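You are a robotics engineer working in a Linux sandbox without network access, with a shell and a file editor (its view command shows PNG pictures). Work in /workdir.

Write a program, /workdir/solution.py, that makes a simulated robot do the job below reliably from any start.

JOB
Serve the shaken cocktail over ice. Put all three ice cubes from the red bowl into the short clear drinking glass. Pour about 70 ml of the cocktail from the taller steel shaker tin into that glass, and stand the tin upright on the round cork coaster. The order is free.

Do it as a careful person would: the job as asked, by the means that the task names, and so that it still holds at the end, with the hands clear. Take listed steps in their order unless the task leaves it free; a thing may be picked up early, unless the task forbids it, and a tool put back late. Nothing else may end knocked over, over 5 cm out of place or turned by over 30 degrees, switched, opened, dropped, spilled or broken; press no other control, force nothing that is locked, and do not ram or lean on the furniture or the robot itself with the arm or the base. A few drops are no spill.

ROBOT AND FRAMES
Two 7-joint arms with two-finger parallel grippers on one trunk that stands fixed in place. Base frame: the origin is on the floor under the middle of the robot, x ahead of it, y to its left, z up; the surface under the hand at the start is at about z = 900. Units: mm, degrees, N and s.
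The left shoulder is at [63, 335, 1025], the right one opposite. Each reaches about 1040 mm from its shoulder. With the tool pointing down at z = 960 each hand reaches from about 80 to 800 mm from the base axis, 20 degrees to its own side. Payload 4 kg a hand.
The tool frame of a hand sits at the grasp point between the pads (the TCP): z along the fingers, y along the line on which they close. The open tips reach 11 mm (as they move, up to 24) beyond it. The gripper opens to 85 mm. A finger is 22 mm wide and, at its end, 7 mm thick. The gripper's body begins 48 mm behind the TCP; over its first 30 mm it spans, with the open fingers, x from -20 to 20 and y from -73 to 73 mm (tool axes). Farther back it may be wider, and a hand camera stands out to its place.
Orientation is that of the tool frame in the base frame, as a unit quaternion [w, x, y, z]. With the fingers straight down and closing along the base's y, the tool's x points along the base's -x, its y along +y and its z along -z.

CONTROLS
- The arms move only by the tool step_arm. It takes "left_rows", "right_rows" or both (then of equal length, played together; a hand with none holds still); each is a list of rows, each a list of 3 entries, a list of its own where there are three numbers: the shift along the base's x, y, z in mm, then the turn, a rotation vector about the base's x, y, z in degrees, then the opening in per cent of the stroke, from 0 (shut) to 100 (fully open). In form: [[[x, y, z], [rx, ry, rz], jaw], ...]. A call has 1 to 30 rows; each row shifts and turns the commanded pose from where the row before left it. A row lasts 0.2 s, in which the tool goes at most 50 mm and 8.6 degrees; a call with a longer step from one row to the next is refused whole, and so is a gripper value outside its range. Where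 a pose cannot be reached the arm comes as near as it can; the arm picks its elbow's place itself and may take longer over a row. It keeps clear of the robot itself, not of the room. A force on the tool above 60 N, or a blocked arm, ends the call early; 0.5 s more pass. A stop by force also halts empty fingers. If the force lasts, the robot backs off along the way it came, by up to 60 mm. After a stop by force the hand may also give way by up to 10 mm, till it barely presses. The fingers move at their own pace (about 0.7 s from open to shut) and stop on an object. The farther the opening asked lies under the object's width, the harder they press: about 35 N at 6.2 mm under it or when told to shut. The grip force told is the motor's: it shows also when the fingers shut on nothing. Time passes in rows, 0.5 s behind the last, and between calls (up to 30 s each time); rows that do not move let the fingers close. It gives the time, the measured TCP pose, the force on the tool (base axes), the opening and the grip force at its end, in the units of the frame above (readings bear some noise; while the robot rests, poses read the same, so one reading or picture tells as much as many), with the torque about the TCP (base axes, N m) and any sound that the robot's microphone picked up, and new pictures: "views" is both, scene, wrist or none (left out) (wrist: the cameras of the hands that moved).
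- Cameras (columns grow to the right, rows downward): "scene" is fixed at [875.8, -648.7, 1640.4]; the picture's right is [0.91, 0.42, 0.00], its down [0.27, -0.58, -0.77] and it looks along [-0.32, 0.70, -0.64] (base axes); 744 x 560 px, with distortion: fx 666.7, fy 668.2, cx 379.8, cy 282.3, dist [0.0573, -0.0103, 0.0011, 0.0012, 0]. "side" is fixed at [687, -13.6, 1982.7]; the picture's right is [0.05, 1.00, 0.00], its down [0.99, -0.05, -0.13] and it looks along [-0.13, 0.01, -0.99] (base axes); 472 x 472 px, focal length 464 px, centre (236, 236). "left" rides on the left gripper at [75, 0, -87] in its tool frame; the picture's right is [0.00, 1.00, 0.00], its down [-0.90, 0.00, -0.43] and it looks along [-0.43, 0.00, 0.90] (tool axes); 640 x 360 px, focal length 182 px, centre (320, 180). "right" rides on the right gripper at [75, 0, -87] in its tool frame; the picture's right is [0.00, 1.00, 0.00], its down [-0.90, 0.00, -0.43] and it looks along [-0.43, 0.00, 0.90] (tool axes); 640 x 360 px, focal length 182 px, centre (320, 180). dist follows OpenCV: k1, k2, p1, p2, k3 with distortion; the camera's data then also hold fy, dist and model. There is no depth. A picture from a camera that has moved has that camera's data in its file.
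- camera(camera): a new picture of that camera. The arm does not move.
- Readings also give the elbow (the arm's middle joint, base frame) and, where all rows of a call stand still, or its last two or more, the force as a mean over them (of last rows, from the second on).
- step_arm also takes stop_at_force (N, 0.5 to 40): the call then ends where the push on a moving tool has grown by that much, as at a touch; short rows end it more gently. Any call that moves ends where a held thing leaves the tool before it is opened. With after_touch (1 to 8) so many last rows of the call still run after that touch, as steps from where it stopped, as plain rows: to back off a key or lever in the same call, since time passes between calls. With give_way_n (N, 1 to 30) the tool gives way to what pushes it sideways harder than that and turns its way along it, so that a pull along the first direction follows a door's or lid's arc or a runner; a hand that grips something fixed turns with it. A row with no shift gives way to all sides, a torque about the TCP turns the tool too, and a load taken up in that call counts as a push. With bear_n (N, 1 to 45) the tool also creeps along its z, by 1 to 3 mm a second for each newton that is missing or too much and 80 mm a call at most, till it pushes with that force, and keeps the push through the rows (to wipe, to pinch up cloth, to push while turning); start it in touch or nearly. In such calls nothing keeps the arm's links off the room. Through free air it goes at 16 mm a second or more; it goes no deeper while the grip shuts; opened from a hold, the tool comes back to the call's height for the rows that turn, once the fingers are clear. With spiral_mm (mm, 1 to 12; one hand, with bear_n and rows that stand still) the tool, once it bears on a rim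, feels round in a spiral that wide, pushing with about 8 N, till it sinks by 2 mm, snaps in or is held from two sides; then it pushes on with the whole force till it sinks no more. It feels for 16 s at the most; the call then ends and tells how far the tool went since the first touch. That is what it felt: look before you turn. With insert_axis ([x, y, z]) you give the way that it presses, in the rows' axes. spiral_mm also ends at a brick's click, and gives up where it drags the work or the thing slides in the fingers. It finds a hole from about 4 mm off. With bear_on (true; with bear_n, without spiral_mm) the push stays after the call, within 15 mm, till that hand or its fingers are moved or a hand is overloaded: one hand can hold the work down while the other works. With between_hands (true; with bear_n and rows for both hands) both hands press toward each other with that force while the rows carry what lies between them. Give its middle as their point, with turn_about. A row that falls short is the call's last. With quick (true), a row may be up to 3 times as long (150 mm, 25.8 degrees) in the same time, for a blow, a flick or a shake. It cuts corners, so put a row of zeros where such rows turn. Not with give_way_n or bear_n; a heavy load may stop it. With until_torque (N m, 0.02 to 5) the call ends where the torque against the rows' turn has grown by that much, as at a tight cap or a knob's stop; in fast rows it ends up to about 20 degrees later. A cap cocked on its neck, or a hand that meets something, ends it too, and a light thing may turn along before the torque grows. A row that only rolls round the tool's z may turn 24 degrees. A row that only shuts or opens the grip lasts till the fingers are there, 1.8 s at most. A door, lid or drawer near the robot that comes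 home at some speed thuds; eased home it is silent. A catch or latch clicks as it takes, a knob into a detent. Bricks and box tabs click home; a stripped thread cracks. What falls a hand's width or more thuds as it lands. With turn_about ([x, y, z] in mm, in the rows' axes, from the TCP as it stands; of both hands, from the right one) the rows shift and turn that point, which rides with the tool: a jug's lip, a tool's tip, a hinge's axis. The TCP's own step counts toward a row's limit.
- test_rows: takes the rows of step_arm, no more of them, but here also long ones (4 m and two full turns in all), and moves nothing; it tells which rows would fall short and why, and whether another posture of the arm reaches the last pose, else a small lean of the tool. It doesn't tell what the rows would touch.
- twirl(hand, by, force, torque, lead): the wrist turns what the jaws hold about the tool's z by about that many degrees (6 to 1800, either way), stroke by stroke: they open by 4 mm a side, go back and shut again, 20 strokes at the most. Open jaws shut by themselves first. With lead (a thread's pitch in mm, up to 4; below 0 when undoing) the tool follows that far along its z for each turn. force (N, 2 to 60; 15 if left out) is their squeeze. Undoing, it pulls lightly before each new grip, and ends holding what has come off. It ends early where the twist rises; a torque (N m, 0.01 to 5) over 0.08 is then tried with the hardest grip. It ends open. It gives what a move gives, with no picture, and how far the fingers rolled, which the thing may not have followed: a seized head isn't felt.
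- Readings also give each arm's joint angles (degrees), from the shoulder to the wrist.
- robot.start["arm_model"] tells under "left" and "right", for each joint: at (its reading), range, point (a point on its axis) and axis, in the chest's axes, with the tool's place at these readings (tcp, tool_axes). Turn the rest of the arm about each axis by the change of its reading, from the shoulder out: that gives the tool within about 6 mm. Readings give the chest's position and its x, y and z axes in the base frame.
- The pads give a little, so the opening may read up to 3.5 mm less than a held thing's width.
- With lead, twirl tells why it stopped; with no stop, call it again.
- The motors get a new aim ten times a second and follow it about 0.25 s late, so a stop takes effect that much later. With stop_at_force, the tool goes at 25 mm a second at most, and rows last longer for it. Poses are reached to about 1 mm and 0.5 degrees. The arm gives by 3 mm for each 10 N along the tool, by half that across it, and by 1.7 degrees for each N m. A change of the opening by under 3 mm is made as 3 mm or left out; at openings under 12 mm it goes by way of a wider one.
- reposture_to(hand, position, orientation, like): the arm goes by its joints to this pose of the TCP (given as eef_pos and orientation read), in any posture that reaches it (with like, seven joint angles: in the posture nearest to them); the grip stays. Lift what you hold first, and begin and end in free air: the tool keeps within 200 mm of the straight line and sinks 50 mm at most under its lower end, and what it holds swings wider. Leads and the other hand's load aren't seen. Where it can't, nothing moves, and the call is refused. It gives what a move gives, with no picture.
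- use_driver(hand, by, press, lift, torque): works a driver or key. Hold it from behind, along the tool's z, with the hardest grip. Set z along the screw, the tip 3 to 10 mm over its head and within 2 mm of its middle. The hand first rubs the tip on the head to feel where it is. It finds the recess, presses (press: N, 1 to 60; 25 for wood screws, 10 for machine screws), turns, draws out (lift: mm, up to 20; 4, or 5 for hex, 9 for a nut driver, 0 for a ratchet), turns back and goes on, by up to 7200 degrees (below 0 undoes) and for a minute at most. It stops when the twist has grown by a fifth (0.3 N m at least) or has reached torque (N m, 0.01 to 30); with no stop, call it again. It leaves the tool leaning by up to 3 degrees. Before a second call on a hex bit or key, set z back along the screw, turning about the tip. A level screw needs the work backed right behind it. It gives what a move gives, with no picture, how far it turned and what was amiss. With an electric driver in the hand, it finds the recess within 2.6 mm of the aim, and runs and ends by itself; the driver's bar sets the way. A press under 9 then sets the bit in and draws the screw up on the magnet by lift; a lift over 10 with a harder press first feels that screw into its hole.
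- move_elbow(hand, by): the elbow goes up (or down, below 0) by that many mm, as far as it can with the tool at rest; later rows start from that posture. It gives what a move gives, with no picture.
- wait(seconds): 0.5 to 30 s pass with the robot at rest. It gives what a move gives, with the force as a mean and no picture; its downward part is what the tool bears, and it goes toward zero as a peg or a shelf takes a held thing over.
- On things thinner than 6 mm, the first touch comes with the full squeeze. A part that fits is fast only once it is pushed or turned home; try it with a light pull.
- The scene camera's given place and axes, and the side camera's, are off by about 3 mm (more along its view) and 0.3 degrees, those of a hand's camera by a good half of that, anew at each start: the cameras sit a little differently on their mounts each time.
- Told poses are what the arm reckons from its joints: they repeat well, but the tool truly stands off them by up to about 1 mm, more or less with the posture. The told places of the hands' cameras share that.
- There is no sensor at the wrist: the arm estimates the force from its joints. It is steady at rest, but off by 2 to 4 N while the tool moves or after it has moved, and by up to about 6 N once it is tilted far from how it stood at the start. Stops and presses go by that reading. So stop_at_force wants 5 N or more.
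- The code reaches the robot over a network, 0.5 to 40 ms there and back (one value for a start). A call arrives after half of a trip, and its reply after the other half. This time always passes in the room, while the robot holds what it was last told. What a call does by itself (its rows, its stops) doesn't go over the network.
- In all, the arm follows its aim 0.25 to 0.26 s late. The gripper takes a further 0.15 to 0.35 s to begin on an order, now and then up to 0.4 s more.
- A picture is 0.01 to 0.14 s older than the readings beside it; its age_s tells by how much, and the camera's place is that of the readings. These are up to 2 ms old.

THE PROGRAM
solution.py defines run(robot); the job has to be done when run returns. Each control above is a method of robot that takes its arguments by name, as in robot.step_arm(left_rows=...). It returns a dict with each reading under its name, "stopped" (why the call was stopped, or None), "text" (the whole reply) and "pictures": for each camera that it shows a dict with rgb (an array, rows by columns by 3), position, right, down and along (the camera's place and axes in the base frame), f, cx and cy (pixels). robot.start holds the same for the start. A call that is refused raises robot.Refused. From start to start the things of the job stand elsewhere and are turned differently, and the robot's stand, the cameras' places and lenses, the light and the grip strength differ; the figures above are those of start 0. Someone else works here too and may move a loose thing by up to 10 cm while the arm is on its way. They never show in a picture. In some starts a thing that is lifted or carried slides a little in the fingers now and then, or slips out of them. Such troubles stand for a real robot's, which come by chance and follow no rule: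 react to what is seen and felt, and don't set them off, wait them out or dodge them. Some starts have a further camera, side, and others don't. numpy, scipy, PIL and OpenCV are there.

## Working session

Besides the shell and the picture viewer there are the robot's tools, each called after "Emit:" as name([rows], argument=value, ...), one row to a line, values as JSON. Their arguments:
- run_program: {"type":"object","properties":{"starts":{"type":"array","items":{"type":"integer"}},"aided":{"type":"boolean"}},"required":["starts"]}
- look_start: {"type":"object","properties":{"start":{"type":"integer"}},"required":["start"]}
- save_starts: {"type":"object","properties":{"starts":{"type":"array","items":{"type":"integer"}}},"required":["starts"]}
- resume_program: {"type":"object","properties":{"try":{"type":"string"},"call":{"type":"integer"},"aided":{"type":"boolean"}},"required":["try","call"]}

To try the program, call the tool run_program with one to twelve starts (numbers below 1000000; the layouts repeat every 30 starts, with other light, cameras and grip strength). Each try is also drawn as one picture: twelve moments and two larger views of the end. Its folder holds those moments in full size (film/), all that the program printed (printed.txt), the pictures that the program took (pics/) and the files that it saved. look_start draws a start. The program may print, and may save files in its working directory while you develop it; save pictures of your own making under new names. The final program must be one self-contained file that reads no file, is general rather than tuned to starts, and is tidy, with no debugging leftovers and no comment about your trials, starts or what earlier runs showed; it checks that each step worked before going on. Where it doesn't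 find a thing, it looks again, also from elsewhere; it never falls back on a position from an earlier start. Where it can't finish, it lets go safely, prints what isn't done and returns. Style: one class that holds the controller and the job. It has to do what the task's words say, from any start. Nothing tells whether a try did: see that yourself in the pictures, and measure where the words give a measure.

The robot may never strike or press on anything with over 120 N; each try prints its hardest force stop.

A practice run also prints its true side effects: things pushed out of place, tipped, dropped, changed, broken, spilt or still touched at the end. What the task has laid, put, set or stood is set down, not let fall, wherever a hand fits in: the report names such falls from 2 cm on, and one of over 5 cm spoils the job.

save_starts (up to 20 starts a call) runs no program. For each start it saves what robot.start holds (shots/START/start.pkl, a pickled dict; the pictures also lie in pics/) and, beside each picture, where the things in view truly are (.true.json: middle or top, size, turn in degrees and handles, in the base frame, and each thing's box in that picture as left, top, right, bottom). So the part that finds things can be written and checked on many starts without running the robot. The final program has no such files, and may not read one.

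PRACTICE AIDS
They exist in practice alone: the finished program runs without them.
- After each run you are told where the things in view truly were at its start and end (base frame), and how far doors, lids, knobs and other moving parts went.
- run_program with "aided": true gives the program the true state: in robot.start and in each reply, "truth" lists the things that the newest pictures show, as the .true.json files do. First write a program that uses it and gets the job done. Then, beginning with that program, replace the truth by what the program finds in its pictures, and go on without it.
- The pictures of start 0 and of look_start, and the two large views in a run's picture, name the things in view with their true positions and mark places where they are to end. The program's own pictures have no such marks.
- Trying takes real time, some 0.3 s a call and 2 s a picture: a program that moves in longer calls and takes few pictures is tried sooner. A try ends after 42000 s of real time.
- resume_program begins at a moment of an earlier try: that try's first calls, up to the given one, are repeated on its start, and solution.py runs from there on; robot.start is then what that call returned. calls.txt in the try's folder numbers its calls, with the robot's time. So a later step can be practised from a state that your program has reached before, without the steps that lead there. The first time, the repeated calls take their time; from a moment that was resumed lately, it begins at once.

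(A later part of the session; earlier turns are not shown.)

View /workdir/view/a.png

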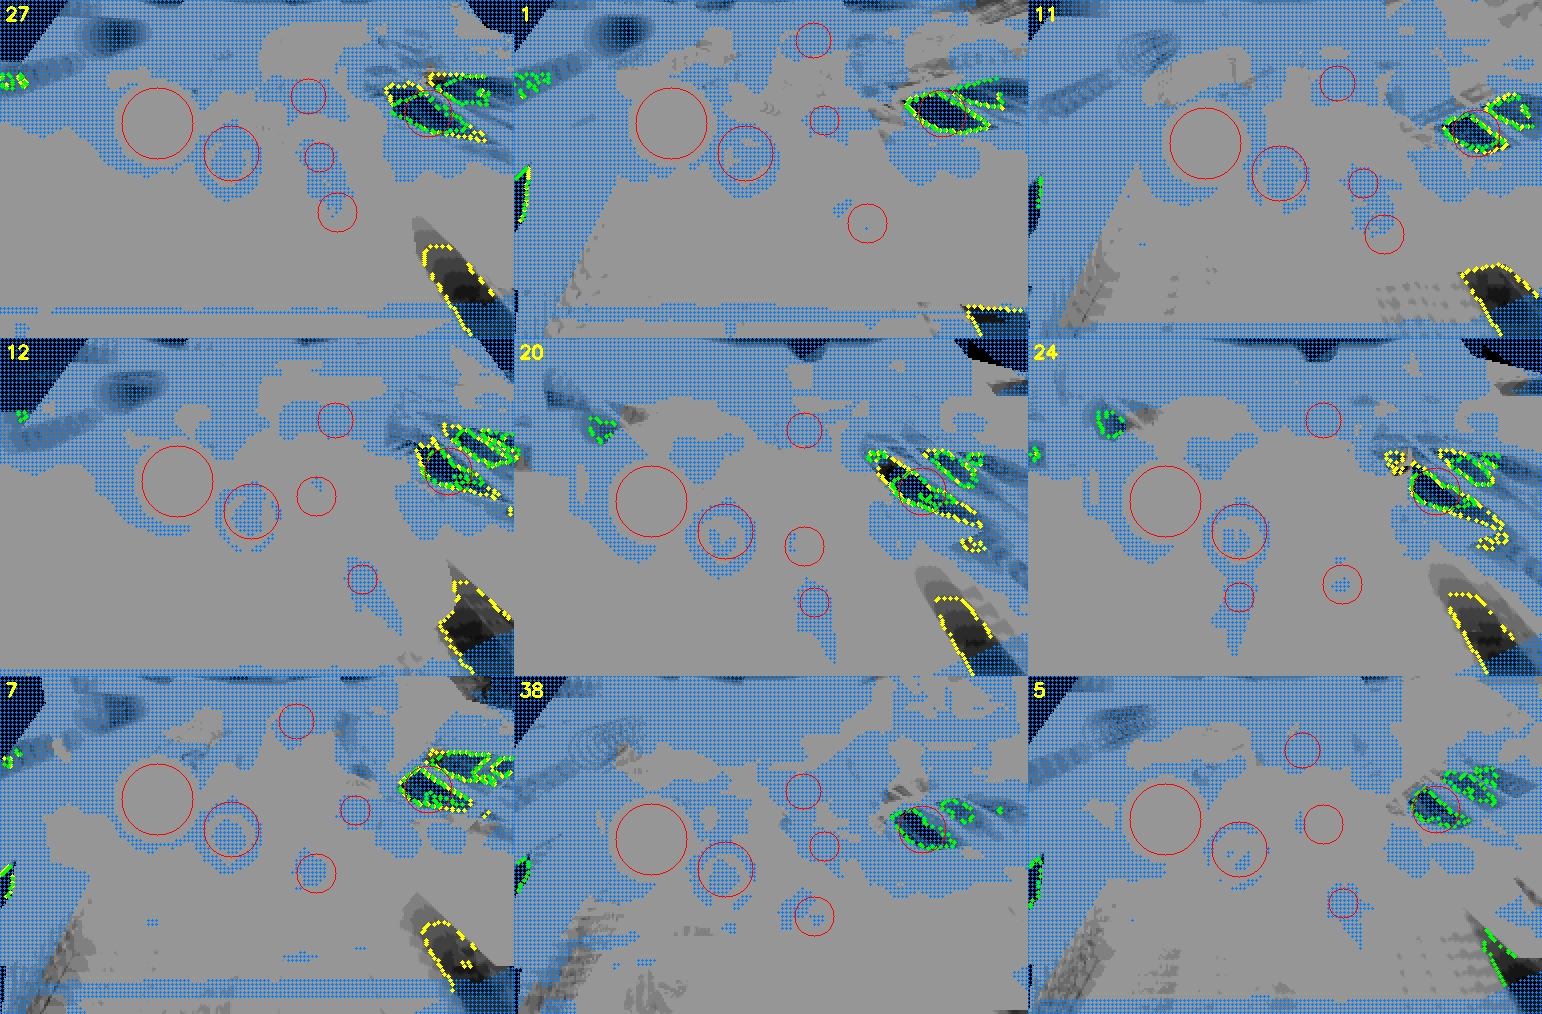

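```bash
cd /workdir; ls; ls dev; wc dev/main.py; sed -n 1,330p dev/main.py
```

```text
dev
pics
runs
shots
solution.py
start0
view
__pycache__
aided1.py
aided2.py
aided3.py
base.py
camutil.py
close0.py
cube0.py
cube1.py
cube2.py
data.py
diff0.py
ed.py
find0.py
hand0.py
hull0.py
job1.py
job2.py
kin.py
layouts.py
level1.py
main.py
maps0.py
mont.py
pick0.py
plan0.py
ring0.py
ring1.py
see1.py
show.sh
summ.py
test1.py
test2.py
 1034  6409 53243 dev/main.py
"""Serves the shaken cocktail over ice.

The left hand handles the tin. The right hand watches the pour with its camera and carries the ice.
Lengths are in mm and angles in degrees. A hand's pose is a 4 x 4 matrix whose x runs along the
fingers, y along their closing line and z toward the hand's camera.
"""
import itertools
from collections import namedtuple

import cv2
import numpy as np
from scipy.spatial.distance import cdist
from scipy.spatial.transform import Rotation

TABLE = 900.0
UP = np.array([0.0, 0.0, 1.0])
COUNTER = ((640, 0), (420, 640))  # middle and reach of the part that is searched

# The things of the job
PORTION, CUBES = 70.0, 3
TIN_HEIGHT, TIN_RADIUS, GRIP_HEIGHT, GRIP_PITCH = 178.0, 47.0, 100.0, 20.0
GLASS_RIM, BOWL_RIM, BOWL_FLOOR, COASTER_TOP = TABLE + 115, TABLE + 97, TABLE + 4, TABLE + 6
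CUBE_WIDTH, CUBE_HEIGHT = 31.0, 24.0
CARRY = GLASS_RIM + 35
SHAPES = {"tin": (30, 47, 184), "glass": (29, 38, 115), "bowl": (55, 93, 97)}  # foot radius, top radius, height
RINGS = {  # round edges: radius, height, weight
    "tin": ((46.7, 178, 1.0),),
    "glass": ((33.7, 114.5, 0.5), (38.6, 114.5, 0.5), (27.5, 5, 0.4)),
    "bowl": ((83.5, 96.5, 0.8), (92.5, 96.5, 0.8)),
    "coaster": ((50, 5, 1.0),),
}

# The robot; balls are x, y, z and radius
TOOL_AXES = np.array([[0, 0, 1], [0, -1, 0], [1, 0, 0]], float)
UPPER_ARM, FOREARM, HAND_LENGTH = 420.0, 313.0, 310.0
DOWNWARD_REACH = 650.0
CAMERA = np.array([-87.0, 0.0, 75.0])
MAST = (-48, 0, 30, 2500)
OPEN_FINGER = np.array([(-3, 42, 0, 14), (-42, 60, 0, 15), (-63, 59, 0, 15), (-84, 57, 0, 15)], float)
SHUT_FINGER = np.array([(11, 0, 0, 13), (-27, 19, 0, 15), (-48, 33, 0, 15), (-68, 46, 0, 15)], float)
HAND_BALLS = np.array([(-85, 0, 0, 38), (-100, 0, -35, 24), (-95, 0, 72, 26), (-148, 0, 45, 32), (-120, 0, 0, 39), (-155, 0, 0, 42),
                       (-190, 0, 0, 44), (-230, 0, 0, 44), (-270, 0, 0, 44), (-310, 0, 0, 50)], float)
TIN_BALLS = np.array([(0, 0, 20, 36), (0, 0, 65, 40), (0, 0, 110, 45), (0, 0, 155, 52)], float)
POSTURES = {"left": [60, 0, -10, 106, -110, -87, 70], "right": [15, -15, 0, 105, -10, 50, 15]}
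LOOKOUTS = {  # place, heading, pitch; the first is where the hand rests
    "left": (((400, 200, 1260), 10, 40), ((430, 120, 1230), 25, 20), ((540, 170, 1300), -10, 35), ((500, 230, 1350), -25, 40)),
    "right": (((450, -200, 1220), 25, 45), ((450, -200, 1220), 25, 45), ((640, -230, 1230), 50, 45), ((540, -330, 1260), 25, 55)),
}

Choice = namedtuple("Choice", "score room route label")


# Geometry

def frame(at, heading=0.0, pitch=0.0, roll=0.0, point=(0, 0, 0)):
    """The pose that puts its own `point` on `at`; x runs along the heading, pitched down, rolled about the heading."""
    pose = np.eye(4)
    pose[:3, :3] = Rotation.from_euler("ZXY", [heading, roll, pitch], degrees=True).as_matrix()
    pose[:3, 3] = np.asarray(at, float) - pose[:3, :3] @ point
    return pose


TIN_GRIP = frame((-7, 0, GRIP_HEIGHT), pitch=GRIP_PITCH)  # the left hand's pose in the tin's frame


def carried(pose, points):
    return np.asarray(points) @ pose[:3, :3].T + pose[:3, 3]


def moved(pose, shift):
    pose = pose.copy()
    pose[:3, 3] += shift
    return pose


def raised(pose, height):
    return moved(pose, max(height - pose[2, 3], 0) * UP)


def ahead(heading):
    return np.array([np.cos(np.radians(heading)), np.sin(np.radians(heading)), 0.0])


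def unit(vectors):
    return vectors / np.linalg.norm(vectors, axis=-1, keepdims=True)


def apart(points, place):
    """Distance on the counter's plane."""
    return np.linalg.norm(np.asarray(points)[..., :2] - place[:2], axis=-1)


def gap(start, end):
    """Shift and rotation vector from one pose to another."""
    return end[:3, 3] - start[:3, 3], Rotation.from_matrix(end[:3, :3] @ start[:3, :3].T).as_rotvec(degrees=True)


def between(route, stride=40.0, turn=12.0):
    """Evenly spaced poses along a route of poses, without the first."""
    poses = []
    for start, end in zip(route, route[1:]):
        shift, twist = gap(start, end)
        count = int(np.ceil(max(np.linalg.norm(shift) / stride, np.linalg.norm(twist) / turn, 1e-3)))
        part = np.arange(1, count + 1)[:, None] / count
        leg = np.tile(np.eye(4), (count, 1, 1))
        leg[:, :3, :3] = Rotation.from_rotvec(part * twist, degrees=True).as_matrix() @ start[:3, :3]
        leg[:, :3, 3] = start[:3, 3] + part * shift
        poses.append(leg)
    return np.concatenate(poses)


def grid(middle, reach, step, z=TABLE):
    xs, ys = (m + step * np.arange(-int(r / step), int(r / step) + 1) for m, r in zip(middle, np.broadcast_to(reach, 2)))
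    return np.stack(np.broadcast_arrays(xs[:, None], ys[None], float(z)), -1)


def outline(name):
    """Points round the foot and the top of a thing, in its own frame."""
    foot, top, height = SHAPES[name]
    return np.array([radius * ahead(angle) + z * UP for radius, z in ((foot, 0), (top, height)) for angle in range(0, 360, 15)])


def claw(opening):
    """Points in the hand's frame: where the finger ends sweep as they shut, and the outside of links and camera."""
    reach, side = np.interp(opening, [32, 46, 66, 85], [12.3, 10.8, 6.8, 0]), opening / 2
    ends = list(itertools.product((23, 11), np.linspace(CUBE_WIDTH / 2, side + 7, 4), (-11, 0, 11)))
    corners = np.array([(reach + 6, side + 7, 11), (reach - 26, side + 12, 11), (reach - 40, side + 32, 14), (1.15 * reach - 87, 68, 14), (-100, 60, 20)])
    links = [(x, y, way * z) for x, y, z in np.linspace(corners[:-1], corners[1:], 5).reshape(-1, 3) for way in (1, -1)]
    camera = [(x, y, z) for x, z in ((-74, 88), (-84, 58), (-100, 98)) for y in (0, 22)]
    return [np.vstack([points, np.multiply(points, (1, -1, 1))]) for points in (ends, links + camera)]


def crowding(rooms):
    """The cost of having only so many mm of room."""
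    return 30 * np.exp(-np.maximum(rooms, -200) / 15).sum()


def bowl_radius(z):
    """The bowl's inner radius at a height."""
    return 46 + 38 * np.sqrt(1 - np.clip((BOWL_RIM - z) / (BOWL_RIM - BOWL_FLOOR), 0, 1) ** 2)


def glass_radius(depth):
    """The glass's inner radius at a depth under its rim."""
    return 28 + 0.068 * (106 - depth)


def glass_volume(depth):
    """Millilitres in the glass when the drink stands this far under the rim."""
    low, high = glass_radius(106), glass_radius(depth)
    return np.pi * np.maximum(106 - depth, 0) * (low * low + low * high + high * high) / 3000


# Pictures

def prepare(picture):
    """A view: the picture with its tones, its edges and a mask of what is not hidden.

    An edge is a complex number, its strength from 0 to 1 and twice the angle of its normal.
    """
    view = dict(picture)
    light = cv2.GaussianBlur(np.log(view["rgb"].astype(np.float32) + 12), (0, 0), 0.6)
    red, green, blue = light.transpose(2, 0, 1)
    view["tones"] = tones = np.dstack([light.mean(2), 2 * (red - blue), 3 * green - 1.5 * (red + blue)])
    slope = (cv2.Scharr(tones, cv2.CV_32F, 1, 0) + 1j * cv2.Scharr(tones, cv2.CV_32F, 0, 1)) / 32
    power = (np.abs(slope) ** 2).sum(2)
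    edges = (slope ** 2).sum(2) / (power + max(0.02 ** 2, 2.5 ** 2 * np.median(power)))
    view["edges"] = np.dstack([edges.real, edges.imag]).astype(np.float32)
    view["clear"] = np.ones(power.shape, np.float32)
    return view


def project(view, points):
    """Pixel places of points, and whether they lie in the picture."""
    rays = (points - view["position"]) @ np.array([view["right"], view["down"], view["along"]]).T
    depth = np.maximum(rays[..., 2], 1.0)
    x, y = rays[..., 0] / depth, rays[..., 1] / depth
    inside = (rays[..., 2] > 20) & (x * x + y * y < 6)
    if "dist" in view:
        k1, k2, p1, p2, k3 = view["dist"]
        r2 = np.minimum(x * x + y * y, 1.5)
        bulge = 1 + r2 * (k1 + r2 * (k2 + r2 * k3))
        x, y = x * bulge + 2 * p1 * x * y + p2 * (r2 + 2 * x * x), y * bulge + p1 * (r2 + 2 * y * y) + 2 * p2 * x * y
    u, v = view["f"] * x + view["cx"] - 0.5, view.get("fy", view["f"]) * y + view["cy"] - 0.5
    rows, columns = view["clear"].shape
    return u.astype(np.float32), v.astype(np.float32), inside & (u > 1) & (u < columns - 2) & (v > 1) & (v < rows - 2)


def sample(view, image, points):
    """An image's values at a grid of points, and how clearly the view shows these points."""
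    u, v, inside = project(view, points)
    return cv2.remap(image, u, v, cv2.INTER_LINEAR), inside * cv2.remap(view["clear"], u, v, cv2.INTER_LINEAR)


def hide(view, points):
    """Leaves the part of a view that a known body covers out of all searches."""
    u, v, _ = project(view, points)
    hull = cv2.convexHull(np.clip(np.c_[u, v], -3000, 3000).round().astype(np.int32))
    cv2.fillConvexPoly(view["clear"], hull, 0)
    cv2.polylines(view["clear"], [hull], True, 0, 4)
    return view


def edges_on(view, plane):
    """The view's edges laid on a level plane, and how clearly it shows the plane."""
    u, v, _ = project(view, plane)
    edges, seen = sample(view, view["edges"], plane)
    edges = edges @ np.array([1, 1j], np.complex64)
    half = np.sqrt(edges)
    normal = sum(way * (half.real * du + half.imag * dv) for way, du, dv in zip((1, 1j), np.gradient(u), np.gradient(v)))
    return seen * np.abs(edges) * normal ** 2 / (np.abs(normal) ** 2 + 1e-12), seen


def spots(reach, step):
    steps = np.arange(-int(reach / step) - 1, int(reach / step) + 2)
    return step * (steps[:, None] + 1j * steps + 1e-6)


def match(image, kernel):
    parts = (np.real, np.imag) if np.iscomplexobj(kernel) else (np.real,)
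    return sum(cv2.filter2D(part(image).astype(np.float32), -1, part(kernel).astype(np.float32), borderType=cv2.BORDER_CONSTANT) for part in parts)


def disc_mean(image, seen, inner, outer, step):
    """The mean of what is seen of an image between two radii round each place."""
    radius = np.abs(spots(outer, step))
    disc = (radius >= inner) & (radius <= outer)
    return match(image * seen, disc) / np.maximum(match(seen, disc), 0.08 * disc.sum())


def ring_score(view, plane, radius, blur):
    step = plane[1, 0, 0] - plane[0, 0, 0]
    around = spots(radius + 2.5 * blur, step)
    band = np.exp(-0.5 * ((np.abs(around) - radius) / blur) ** 2)
    edges, seen = edges_on(view, plane)
    return match(edges, band * unit(around[..., None])[..., 0] ** 2) / np.maximum(match(seen, band), 0.7 * band.sum())


def wood(view):
    """The pixels that have about the counter's colour, in shade or glare."""
    hsv = cv2.cvtColor(cv2.GaussianBlur(view["rgb"].astype(np.float32) / 255, (0, 0), 1.0), cv2.COLOR_RGB2HSV)
    colours, seen = sample(view, hsv, grid((700, 0), (250, 350), 10))
    colours = colours[(seen > 0) & (colours[..., 1] > 0.2) & (colours[..., 2] > 0.25)]
    if len(colours) < 20:
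        return np.zeros_like(view["clear"])
    usual_hue, usual_tint, usual_value = np.median(colours, 0)
    hue, tint, value = hsv.transpose(2, 0, 1)
    glare = np.clip((value - 0.85) / 0.1, 0, 1)
    return ((hue > usual_hue - 10) & (hue < usual_hue + 22 + 12 * glare) & (tint > (0.5 - 0.3 * glare) * usual_tint)
            & (value > 0.3 * usual_value)).astype(np.float32)


def cork_score(view, plane):
    """Cork is speckled evenly, and is no darker than the counter round it."""
    step, edges = plane[1, 0, 0] - plane[0, 0, 0], view["edges"]
    speckle = cv2.GaussianBlur(np.linalg.norm(edges, axis=2), (0, 0), 2) - np.linalg.norm(cv2.GaussianBlur(edges, (0, 0), 2), axis=2)
    speckle, seen = sample(view, np.sqrt(np.maximum(wood(view) * speckle, 0)), plane)
    light = sample(view, view["tones"][..., 0], plane)[0]
    mean, square, lit = (disc_mean(image, seen, 0, 43, step) for image in (speckle, speckle ** 2, light))
    beside, lit_beside = (disc_mean(image, seen, 58, 72, step) for image in (speckle, light))
    return mean - np.sqrt(np.maximum(square - mean ** 2, 0)) - 0.7 * beside + np.minimum(lit - lit_beside, 0.05)


def evidence(view, name, plane):
    """How much each place of a plane looks like the foot of this thing."""
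    blur = 0.8 + 0.5 * (plane[1, 0, 0] - plane[0, 0, 0])
    score = np.maximum(sum(weight * ring_score(view, plane + height * UP, radius, blur) for radius, height, weight in RINGS[name]), 0)
    if name == "coaster":
        return 2 * np.sqrt(score * np.maximum(cork_score(view, plane + 6 * UP), 0))
    return score


def peak(scores, plane):
    return scores.max(), plane[np.unravel_index(scores.argmax(), scores.shape)][:2]


def find(views, name):
    """The place on which views from all round agree, or None where no place stands out."""
    plane, total = grid(*COUNTER, 2.0), 0
    for view in views:
        scores = evidence(view, name, plane)
        slack = 11 if view["f"] > 300 else 5  # the fixed cameras' places are known less well
        total = total + 0.7 * cv2.dilate(scores, cv2.getStructuringElement(cv2.MORPH_ELLIPSE, (slack, slack))) + 0.3 * scores
    best, place = peak(total, plane)
    return place if best > 1.25 * total[apart(plane, place) > 40].max() else None


def sight(views, name, near, foot=TABLE):
    """Where close views show a thing that was last at `near`, or None."""
    plane = grid(near, 225 if name == "bowl" else 195, 1.0, foot)
    scores = np.mean([evidence(view, name, plane) for view in views], 0)
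    distance = apart(plane, near)
    best, place = peak((scores + 0.1 * (distance < 14)) * (distance < 125), plane)
    return place if best > 0.38 else None


def bareness(view, plane):
    """How much of the air above each place, at a tall bottle's height, lets the counter show through."""
    counter = wood(view)
    shown, seen = np.array([sample(view, counter, plane + height * UP) for height in range(90, 211, 20)]).transpose(1, 0, 2, 3)
    return np.where(seen.mean(0) > 0.7, (shown * seen).sum(0) / np.maximum(seen.sum(0), 1), np.nan)


def clutter(views, plane):
    """The places that look busy, or unlike the counter, from nearly all sides."""
    busy = []
    for view in views:
        image = cv2.GaussianBlur(np.maximum(np.linalg.norm(view["edges"], axis=2) ** 2, 1 - wood(view)), (0, 0), 1.5)
        values, seen = sample(view, image, plane + 35 * UP)
        busy.append(np.where(seen > 0, cv2.GaussianBlur(values, (0, 0), 2), 1))
    return np.percentile(busy, 25, axis=0)


def tin_slip(view, tin):
    """How the held tin's rim differs from where the pose `tin` has it, as a pose in the tin's frame, or None."""
    angles, best = np.linspace(0, 2 * np.pi, 49), np.zeros(4)
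    x, y, z = 46.7 * np.cos(angles), 46.7 * np.sin(angles), TIN_HEIGHT - GRIP_HEIGHT
    for blur, spans in ((6, ((12, 1.5), (3, 1.5), (20, 1), (14, 2))), (2, ((2, 0.5), (1.5, 0.5), (2, 0.25), (2, 0.5)))):
        tries = best + np.array(list(itertools.product(*(np.arange(-span, span + 1e-6, step) for span, step in spans))))
        forward, aside, up, pitch = tries.T[..., None]
        cos, sin = np.cos(np.radians(pitch)), np.sin(np.radians(pitch))
        rims = carried(tin, np.stack([forward + x * cos + z * sin, aside + y, GRIP_HEIGHT + up - x * sin + z * cos], -1))
        u, v, inside = project(view, rims)
        edges = cv2.remap(cv2.GaussianBlur(view["edges"], (0, 0), blur), u, v, cv2.INTER_LINEAR) @ np.array([1, 1j])
        along = np.diff(u) + 1j * np.diff(v)
        scores = -(inside[:, 1:] * edges[:, 1:] * np.conj(along / (np.abs(along) + 1e-6)) ** 2).real.mean(1)
        best = tries[scores.argmax()]
    if scores.max() < 0.25:
        return None
    return frame((best[0], 0, GRIP_HEIGHT + best[2]), pitch=best[3], point=(0, 0, GRIP_HEIGHT))
```

```bash
cd /workdir; sed -n 330,700p dev/main.py
```

```text
    return frame((best[0], 0, GRIP_HEIGHT + best[2]), pitch=best[3], point=(0, 0, GRIP_HEIGHT))


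def glass_rim(view, near):
    plane = grid(near, 52, 0.5, GLASS_RIM - 0.5)
    scores = sum(ring_score(view, plane, radius, 1.2) for radius, _, _ in RINGS["glass"][:2])
    return peak(scores * (apart(plane, near) < 9), plane)[1]


def drink_level(view, place, most):
    """Millilitres in the glass, up to `most`, from where its far wall turns yellow; 0 where it doesn't."""
    depths, band = np.arange(50, 110, 0.5), 8
    angles = np.arctan2(*(place - view["position"][:2])[::-1]) + np.radians(np.linspace(-55, 55, 45))
    radii = glass_radius(depths)[:, None]
    wall = np.stack(np.broadcast_arrays(place[0] + radii * np.cos(angles), place[1] + radii * np.sin(angles), GLASS_RIM - 1.5 - depths[:, None]), -1)
    tones = sample(view, view["tones"], wall)[0]
    yellow = tones[..., 2] / np.maximum(tones[..., 1], 0.5)
    lines = np.arange(band, len(depths) - band + 1)
    steps = np.array([np.median(yellow[line:line + band].mean(0) - yellow[line - band:line].mean(0)) for line in lines])
    volumes = glass_volume(depths[lines] - 0.25)
    steps[volumes > most] = 0
    return volumes[steps.argmax()] if steps.max() > 0.06 else 0.0


def find_cubes(views, middle, reach, count, floor):
    """The likeliest cubes (x, y, yaw, score) round a place; a cube's top is a blank patch with four straight edges."""
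    plane = grid(middle, reach + 26, 1.0, floor + 21)
    edges = [edges_on(view, plane)[0] for view in views]
    lines, busy = np.mean(edges, 0), np.mean(np.abs(edges), 0)
    yaws, scores, sizes = np.arange(0, 180, 7.5), [], (13.5, 12.25)
    for yaw in yaws:
        sides = []
        for side in range(4):
            way = np.exp(1j * np.radians(yaw + 90 * side))
            around, out, along = spots(22, 1.0) / way, sizes[side % 2], sizes[1 - side % 2]
            band = np.exp(-0.5 * (around.real - out) ** 2) * np.clip(along - 1.5 - np.abs(around.imag), 0, 1)
            sides.append(match(lines, band / band.sum() * way ** 2))
        patch = np.maximum(np.abs(around.real), np.abs(around.imag)) < 8
        scores.append(0.75 * np.mean(sides, 0) + 0.25 * np.min(sides, 0) - 0.5 * match(busy, patch / patch.sum()))
    scores, yaws, cubes = np.where(apart(plane, middle) < reach, np.max(scores, 0), -1), yaws[np.argmax(scores, 0)], []
    for _ in range(count):
        score, place = peak(scores, plane)
        cubes.append(np.array([*place, yaws.flat[scores.argmax()], score]))
        scores[apart(plane, place) < 22] = -1
    return cubes


def novelty(befores, views, plane):
    """How strongly several cameras agree that something of a cube's size has come to lie at each place."""
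    step, changes = plane[1, 0, 0] - plane[0, 0, 0], []
    for before, view in zip(befores, views):
        change = np.linalg.norm(cv2.GaussianBlur(view["tones"] - before["tones"], (0, 0), 0.8), axis=2)
        texture = np.linalg.norm(before["tones"] - cv2.GaussianBlur(before["tones"], (0, 0), 2), axis=2)
        change, seen = sample(view, change / (np.median(change) + 0.4 * cv2.GaussianBlur(texture, (0, 0), 2)), plane)
        change, seen = np.minimum(change, 8), seen * sample(before, texture, plane)[1]
        blob = disc_mean(change, seen, 0, 16, step) - disc_mean(change, seen, 34, 50, step)
        changes.append(np.sqrt(np.maximum(blob, 0)))
    return np.sum(changes, 0) - 0.7 * np.max(changes, 0)


class Bartender:
    def __init__(self, robot):
        self.robot = robot
        self.readings = dict(robot.start)
        self.opening = {"left": 85.0, "right": 85.0}
        self.shoulder = {hand: np.add(robot.start["chest position"], robot.start["arm_model"][hand]["point"][1]) for hand in self.opening}
        self.places = {}
        self.unseen = False  # whether the last close look missed its thing
        self.counter = grid(*COUNTER, 5.0)
        self.bare = np.full(self.counter.shape[:2], np.nan)
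        self.tall = np.zeros((0, 2))
        self.low = np.zeros((0, 4))
        self.tin_foot = TABLE
        self.spare_place = None
        self.grip = None  # the left hand's pose in the frame of the tin that it holds
        self.poured, self.served, self.on_coaster = 0.0, 0, False

    # The job

    def work(self):
        try:
            self.survey()
            self.repeat(self.take_tin, "take the tin")
            self.repeat(self.pour, "pour")
            if self.coaster_is_in_the_way():
                self.stand_tin(self.spare_place, TABLE)
                self.rest("left")
                self.serve_ice()
                self.repeat(self.put_on_coaster, "stand the tin on the coaster")
            else:
                self.repeat(self.put_on_coaster, "stand the tin on the coaster")
                self.serve_ice()
        except (RuntimeError, self.robot.Refused) as trouble:
            print(f"Stopped: {trouble}")
            self.let_go()
        if abs(self.poured - PORTION) > 10:
            print(f"Not done: the glass holds about {self.poured:.0f} ml instead of {PORTION:.0f}")
        if self.served < CUBES:
            print(f"Not done: only {self.served} of {CUBES} ice cubes were put into the glass")
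        if not self.on_coaster:
            print("Not done: the tin isn't on the coaster")

    @staticmethod
    def repeat(step, purpose):
        if not any(step() for _ in range(7)):
            raise RuntimeError(f"couldn't {purpose}")

    def let_go(self):
        """Stands a held tin back on the counter and takes both hands clear."""
        steps = [lambda: self.rest("right"), lambda: self.rest("left")]
        if self.grip is not None:
            steps.insert(1, lambda: self.stand_tin(self.spare_place, TABLE))
        if self.holds_cube():
            steps.insert(0, self.return_cube)
        for step in steps:
            try:
                step()
            except (RuntimeError, self.robot.Refused) as trouble:
                print(f"While letting go: {trouble}")

    # Looking

    def look(self, *cameras):
        present = [camera for camera in cameras if camera in self.robot.start["pictures"]]
        return [prepare(self.robot.camera(camera=camera)["pictures"][camera]) for camera in present]

    def survey(self):
        views = [prepare(picture) for picture in self.robot.start["pictures"].values()]
        for hand in ("right", "left"):
            self.reposture(hand, frame(*LOOKOUTS[hand][1]))
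        views += self.look("left", "right")
        for name in RINGS:
            place = find(views, name)
            if place is None:
                self.search(name)
            else:
                self.places[name] = place
        self.map_tall_things(views)

    def search(self, name):
        """Looks for a thing anew, from one lookout after another."""
        views = []
        for hand in ("right", "left"):
            self.rest(hand)
        for turn, lookouts in enumerate(list(zip(LOOKOUTS["left"], LOOKOUTS["right"]))[1:]):
            hands = ("left", "right") if self.grip is None else ("right",)
            for hand in hands:
                self.move(hand, frame(*lookouts[hand == "right"]))
            views += self.look(*hands, *(() if turn else ("scene", "side")))
            place = find(views, name)
            if place is not None:
                self.places[name] = place
                return
        raise RuntimeError(f"the {name} wasn't found")

    def confirm(self, name, views):
        """Updates a thing's place from close views; tells whether it is still where it was."""
        was = self.places[name]
        place = sight(views, name, was, self.tin_foot if name == "tin" else TABLE)
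        self.unseen = place is None
        if place is not None:
            self.places[name] = place
        return place is not None and apart(place, was) < 7

    def has_left(self, name, views):
        """Whether views that show only part of a thing have it clearly somewhere else."""
        place = sight(views, name, self.places[name])
        if place is None or apart(place, self.places[name]) < 15:
            return False
        self.places[name], self.unseen = place, False
        return True

    def start_over(self, name, *routes):
        """Backs the hands off a thing that has moved, and searches for it if it is out of sight."""
        for hand, *route in routes:
            self.travel(hand, *route)
        if self.unseen:
            self.search(name)
        return False

    def map_tall_things(self, views):
        """Tall things stand where no view so far has seen the counter through the air."""
        for view in views:
            self.bare = np.fmax(self.bare, bareness(view, self.counter))
        tall = (self.bare < 0.6) & (self.counter[..., 0] > 400)
        for name, (_, radius, _) in SHAPES.items():
            self.bare[apart(self.counter, self.places[name]) < radius + 25] = 1
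        tall = cv2.morphologyEx((tall & (self.bare < 0.6)).astype(np.uint8), cv2.MORPH_OPEN, np.ones((3, 3), np.uint8))
        border = tall > cv2.erode(tall, np.ones((3, 3), np.uint8))
        border &= np.min([apart(self.counter, place) for place in self.places.values()], 0) < 450
        self.tall = self.counter[border][::3, :2]

    # Moving

    def note(self, reply):
        self.readings.update(reply)
        return reply

    def pose(self, hand):
        w, x, y, z = self.readings[f"{hand}_orientation"]
        pose = np.eye(4)
        pose[:3, :3] = Rotation.from_quat([x, y, z, w]).as_matrix() @ TOOL_AXES
        pose[:3, 3] = self.readings[f"{hand}_eef_pos"]
        return pose

    def rows(self, hand, poses):
        jaw = min(100.0, self.opening[hand] / 0.85)
        return [[part.tolist() for part in gap(*pair)] + [jaw] for pair in zip([self.pose(hand), *poses], poses)]

    def move(self, hand, *route, speed=150.0, turn=35.0, **options):
        """Follows the route; returns why it didn't get to its end, or None."""
        rows = self.rows(hand, between([self.pose(hand), *route], speed / 5, turn / 5))
        for first in range(0, len(rows), 30):
            reply = self.note(self.robot.step_arm(**{f"{hand}_rows": rows[first:first + 30]}, **options))
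            if reply["stopped"]:
                return reply["stopped"]
        shift, twist = gap(self.pose(hand), route[-1])
        return "it fell short" if np.linalg.norm(shift) > 8 or np.linalg.norm(twist) > 4 else None

    def travel(self, hand, *route, **options):
        why = self.move(hand, *route, **options)
        if why:
            raise RuntimeError(f"the {hand} hand didn't get through: {why}")

    def set_fingers(self, hand, opening):
        """Gives the width that the fingers reach."""
        self.opening[hand] = opening
        self.note(self.robot.step_arm(**{f"{hand}_rows": self.rows(hand, [self.pose(hand)] * 3)}))
        return self.readings[f"{hand}_grip_width"]

    def wait(self, seconds):
        self.note(self.robot.wait(seconds=seconds))

    def reposture(self, hand, pose):
        x, y, z, w = Rotation.from_matrix(pose[:3, :3] @ TOOL_AXES).as_quat()
        self.note(self.robot.reposture_to(hand=hand, position=pose[:3, 3].tolist(), orientation=[w, x, y, z], like=POSTURES[hand]))

    def rest(self, hand):
        place, heading, pitch = LOOKOUTS[hand][0]
        self.move(hand, raised(self.pose(hand), 1230 if hand == "left" else 1130))
        self.travel(hand, frame(place, heading, GRIP_PITCH if hand == "left" and self.grip is not None else pitch))

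    # Choosing routes

    def limb(self, hand, poses):
        """Balls that cover the arm and its load at these poses, and how far its joints are from their limits, in mm."""
        fingers, shoulder = poses[:, :3, 0], self.shoulder[hand]
        wrist = poses[:, :3, 3] - HAND_LENGTH * fingers
        span = np.linalg.norm(wrist - shoulder, axis=1, keepdims=True)
        out = (wrist - shoulder) / span
        across = unit(np.cross(UP, out))
        along = (UPPER_ARM ** 2 - FOREARM ** 2 + span ** 2) / (2 * span)
        elbow = shoulder + along * out + np.sqrt(np.maximum(UPPER_ARM ** 2 - along ** 2, 0)) * np.cross(out, across)
        forearm = unit(wrist - elbow)
        bend = np.degrees(np.arccos(np.clip((forearm * fingers).sum(1), -1, 1)))
        cocked = (np.cross(forearm, across) * fingers).sum(1) * (1 if hand == "left" else -1)
        unflipped = np.degrees(np.arcsin(np.clip(np.hypot((across * fingers).sum(1), np.maximum(cocked, 0)), 0, 1)))
        ease = np.min([span[:, 0] - 250, 722 - span[:, 0], 4 * (114 - bend), 4 * (unflipped - 8)])
        spread = 1.0 if hand == "left" else max(self.opening[hand], CUBE_WIDTH) / 85
        finger = SHUT_FINGER + spread * (OPEN_FINGER - SHUT_FINGER)
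        balls = np.vstack([HAND_BALLS, finger, finger * (1, -1, 1, 1)])
        if hand == "left" and self.grip is not None:
            balls = np.vstack([balls, np.c_[carried(np.linalg.inv(self.grip), TIN_BALLS[:, :3]), TIN_BALLS[:, 3]]])
        centres = np.einsum("nij,kj->nki", poses[:, :3, :3], balls[:, :3]) + poses[:, None, :3, 3]
        centres = np.concatenate([centres, wrist[:, None] + np.linspace(0.2, 1, 5)[:, None] * (elbow - wrist)[:, None]], 1)
        radii = np.broadcast_to(np.r_[balls[:, 3], [52] * 5], centres.shape[:2])
        return np.dstack([centres, radii]).reshape(-1, 4), ease

    def swept(self, hand, *route):
        """Balls that cover the arm from where it is, along a route."""
        return self.limb(hand, between([self.pose(hand), self.pose(hand), *route], 80, 25))[0]

    def leeway(self, hand, route, posts, others):
        """The room in mm that a route leaves to the joints' limits, to each post, to tall things and to other balls."""
        balls, ease = self.limb(hand, between(route))
        count = len(posts) + 1
        posts = np.array([MAST, *posts, *((x, y, 10, TABLE + 340) for x, y in self.tall)])
        beside = np.linalg.norm(balls[:, None, :2] - posts[:, :2], axis=2) - posts[:, 2]
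        above = balls[:, None, 2] - posts[:, 3]
        clear = np.hypot(np.maximum(beside, 0), np.maximum(above, 0)) + np.minimum(np.maximum(beside, above), 0)
        clear = (clear - balls[:, 3:]).min(0)
        rooms = [ease + 20, *clear[:count], clear[count:].min(initial=500)]
        if len(others):
            rooms.append((cdist(balls[:, :3], others[:, :3]) - others[:, 3] - balls[:, 3:]).min())
        return np.array(rooms)

    def rank(self, hand, options, avoid, others=(), start=None):
        """Sorts (route, merit, label) options by their merit and the room that they leave, the best first."""
        posts = [(*self.places[name], SHAPES[name][1], TABLE + SHAPES[name][2]) for name in avoid]
        start = self.pose(hand) if start is None else start
        ranked = []
        for route, merit, label in options:
            rooms = self.leeway(hand, [start, *route], posts, others)
            ranked.append(Choice(merit - crowding(rooms), rooms.min(), route, label))
        return sorted(ranked, key=lambda choice: -choice.score)

    # Taking the tin

    def grasp_route(self, heading):
        """The open fingers pass the tin low, where it is narrow, and then rise."""
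        grasp = frame([*self.places["tin"], self.tin_foot], heading) @ TIN_GRIP
        return [moved(grasp, up * UP - back * ahead(heading)) for back, up in ((55, 130), (55, 60), (50, -22), (14, -22), (0, 0))]

    def take_tin(self):
        options = ((self.grasp_route(heading), -0.05 * abs(heading - 35), heading) for heading in range(-60, 95, 5))
        heading = self.rank("left", options, ["glass", "bowl"])[0].label
        above = self.grasp_route(heading)[0]
        for stage in range(2):
            self.travel("left", self.grasp_route(heading)[stage])
            views = self.look("left")
            if not self.confirm("tin", views):
                return self.start_over("tin", ("left", above))
        route = self.grasp_route(heading)
        self.travel("left", *route[1:3])
        stopped = self.move("left", *route[3:], speed=60)
        slip = None
        if not stopped and 74 < self.set_fingers("left", 0) < 84:
            slip = tin_slip(self.look("left")[0], self.pose("left") @ np.linalg.inv(TIN_GRIP))
        if slip is None:
            self.set_fingers("left", 85)
            self.travel("left", *route[3::-1], speed=80)
            return False
        self.grip, self.on_coaster = np.linalg.inv(slip) @ TIN_GRIP, False
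        if self.spare_place is None:
            self.spare_place = self.places["tin"]
        self.travel("left", moved(route[-1], (CARRY - self.tin_foot) * UP), speed=100)
        self.check_grip()
        return True

    def tin_pose(self):
        return self.pose("left") @ np.linalg.inv(self.grip)

    def check_grip(self):
        """Follows the tin where it has slid in the fingers."""
        if self.readings["left_grip_width"] < 50:
            self.grip = None
            raise RuntimeError("the tin slipped out of the fingers")
        slip = tin_slip(self.look("left")[0], self.tin_pose())
        if slip is not None:
            self.grip = np.linalg.inv(slip) @ self.grip

    # Pouring

    def pour_pose(self, heading, tilt):
        lift = np.interp(tilt, [0, 45, 66, 78], [CARRY + TIN_HEIGHT - GLASS_RIM, 55, 19, 13])
        short = np.interp(tilt, [0, 45, 66], [30, 25, 18])
        lip = np.array([*self.places["glass"], GLASS_RIM + lift]) + short * ahead(heading + 90)
        return frame(lip, heading, roll=tilt, point=(0, -TIN_RADIUS, TIN_HEIGHT)) @ self.grip

    def gauge_options(self):
        """Poses from which the right hand's camera sees the glass's rim and, as level as may be, its far wall."""
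        glass = self.places["glass"]
        for heading, pitch, back, height in itertools.product(range(0, 125, 10), (25, 35, 45, 55), (95, 125), (1022, 1055)):
            watch = frame(np.array([*glass, height]) - back * ahead(heading), heading, pitch)
            eye = carried(watch, CAMERA)
            level, rim = np.array([*glass, TABLE + 34]) - eye, np.array([*glass, GLASS_RIM]) + 38 * ahead(heading) - eye
            if np.degrees(np.arctan2(-rim[2], np.hypot(*rim[:2]))) > pitch - 14:
                yield [raised(watch, 1150), watch], 6000 * np.hypot(*level[:2]) / (level @ level), (heading, pitch, back, height)

    def plan_pour(self):
        pours = (([self.pour_pose(heading, tilt) for tilt in (0, 45, 66, 86)], -0.05 * abs(heading), heading) for heading in range(-60, 95, 5))
        plans = [(pour, self.rank("right", self.gauge_options(), ["bowl", "glass"], self.swept("left", *pour.route))[0])
                 for pour in self.rank("left", pours, ["bowl"])[:5]]
        return max(plans, key=lambda plan: plan[0].score + plan[1].score)

    def pour(self):
        pour, watch = self.plan_pour()
        heading, away = pour.label, ("right", watch.route[0])
        for pose in watch.route:
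            self.travel("right", pose)
            views = self.look("right")
```

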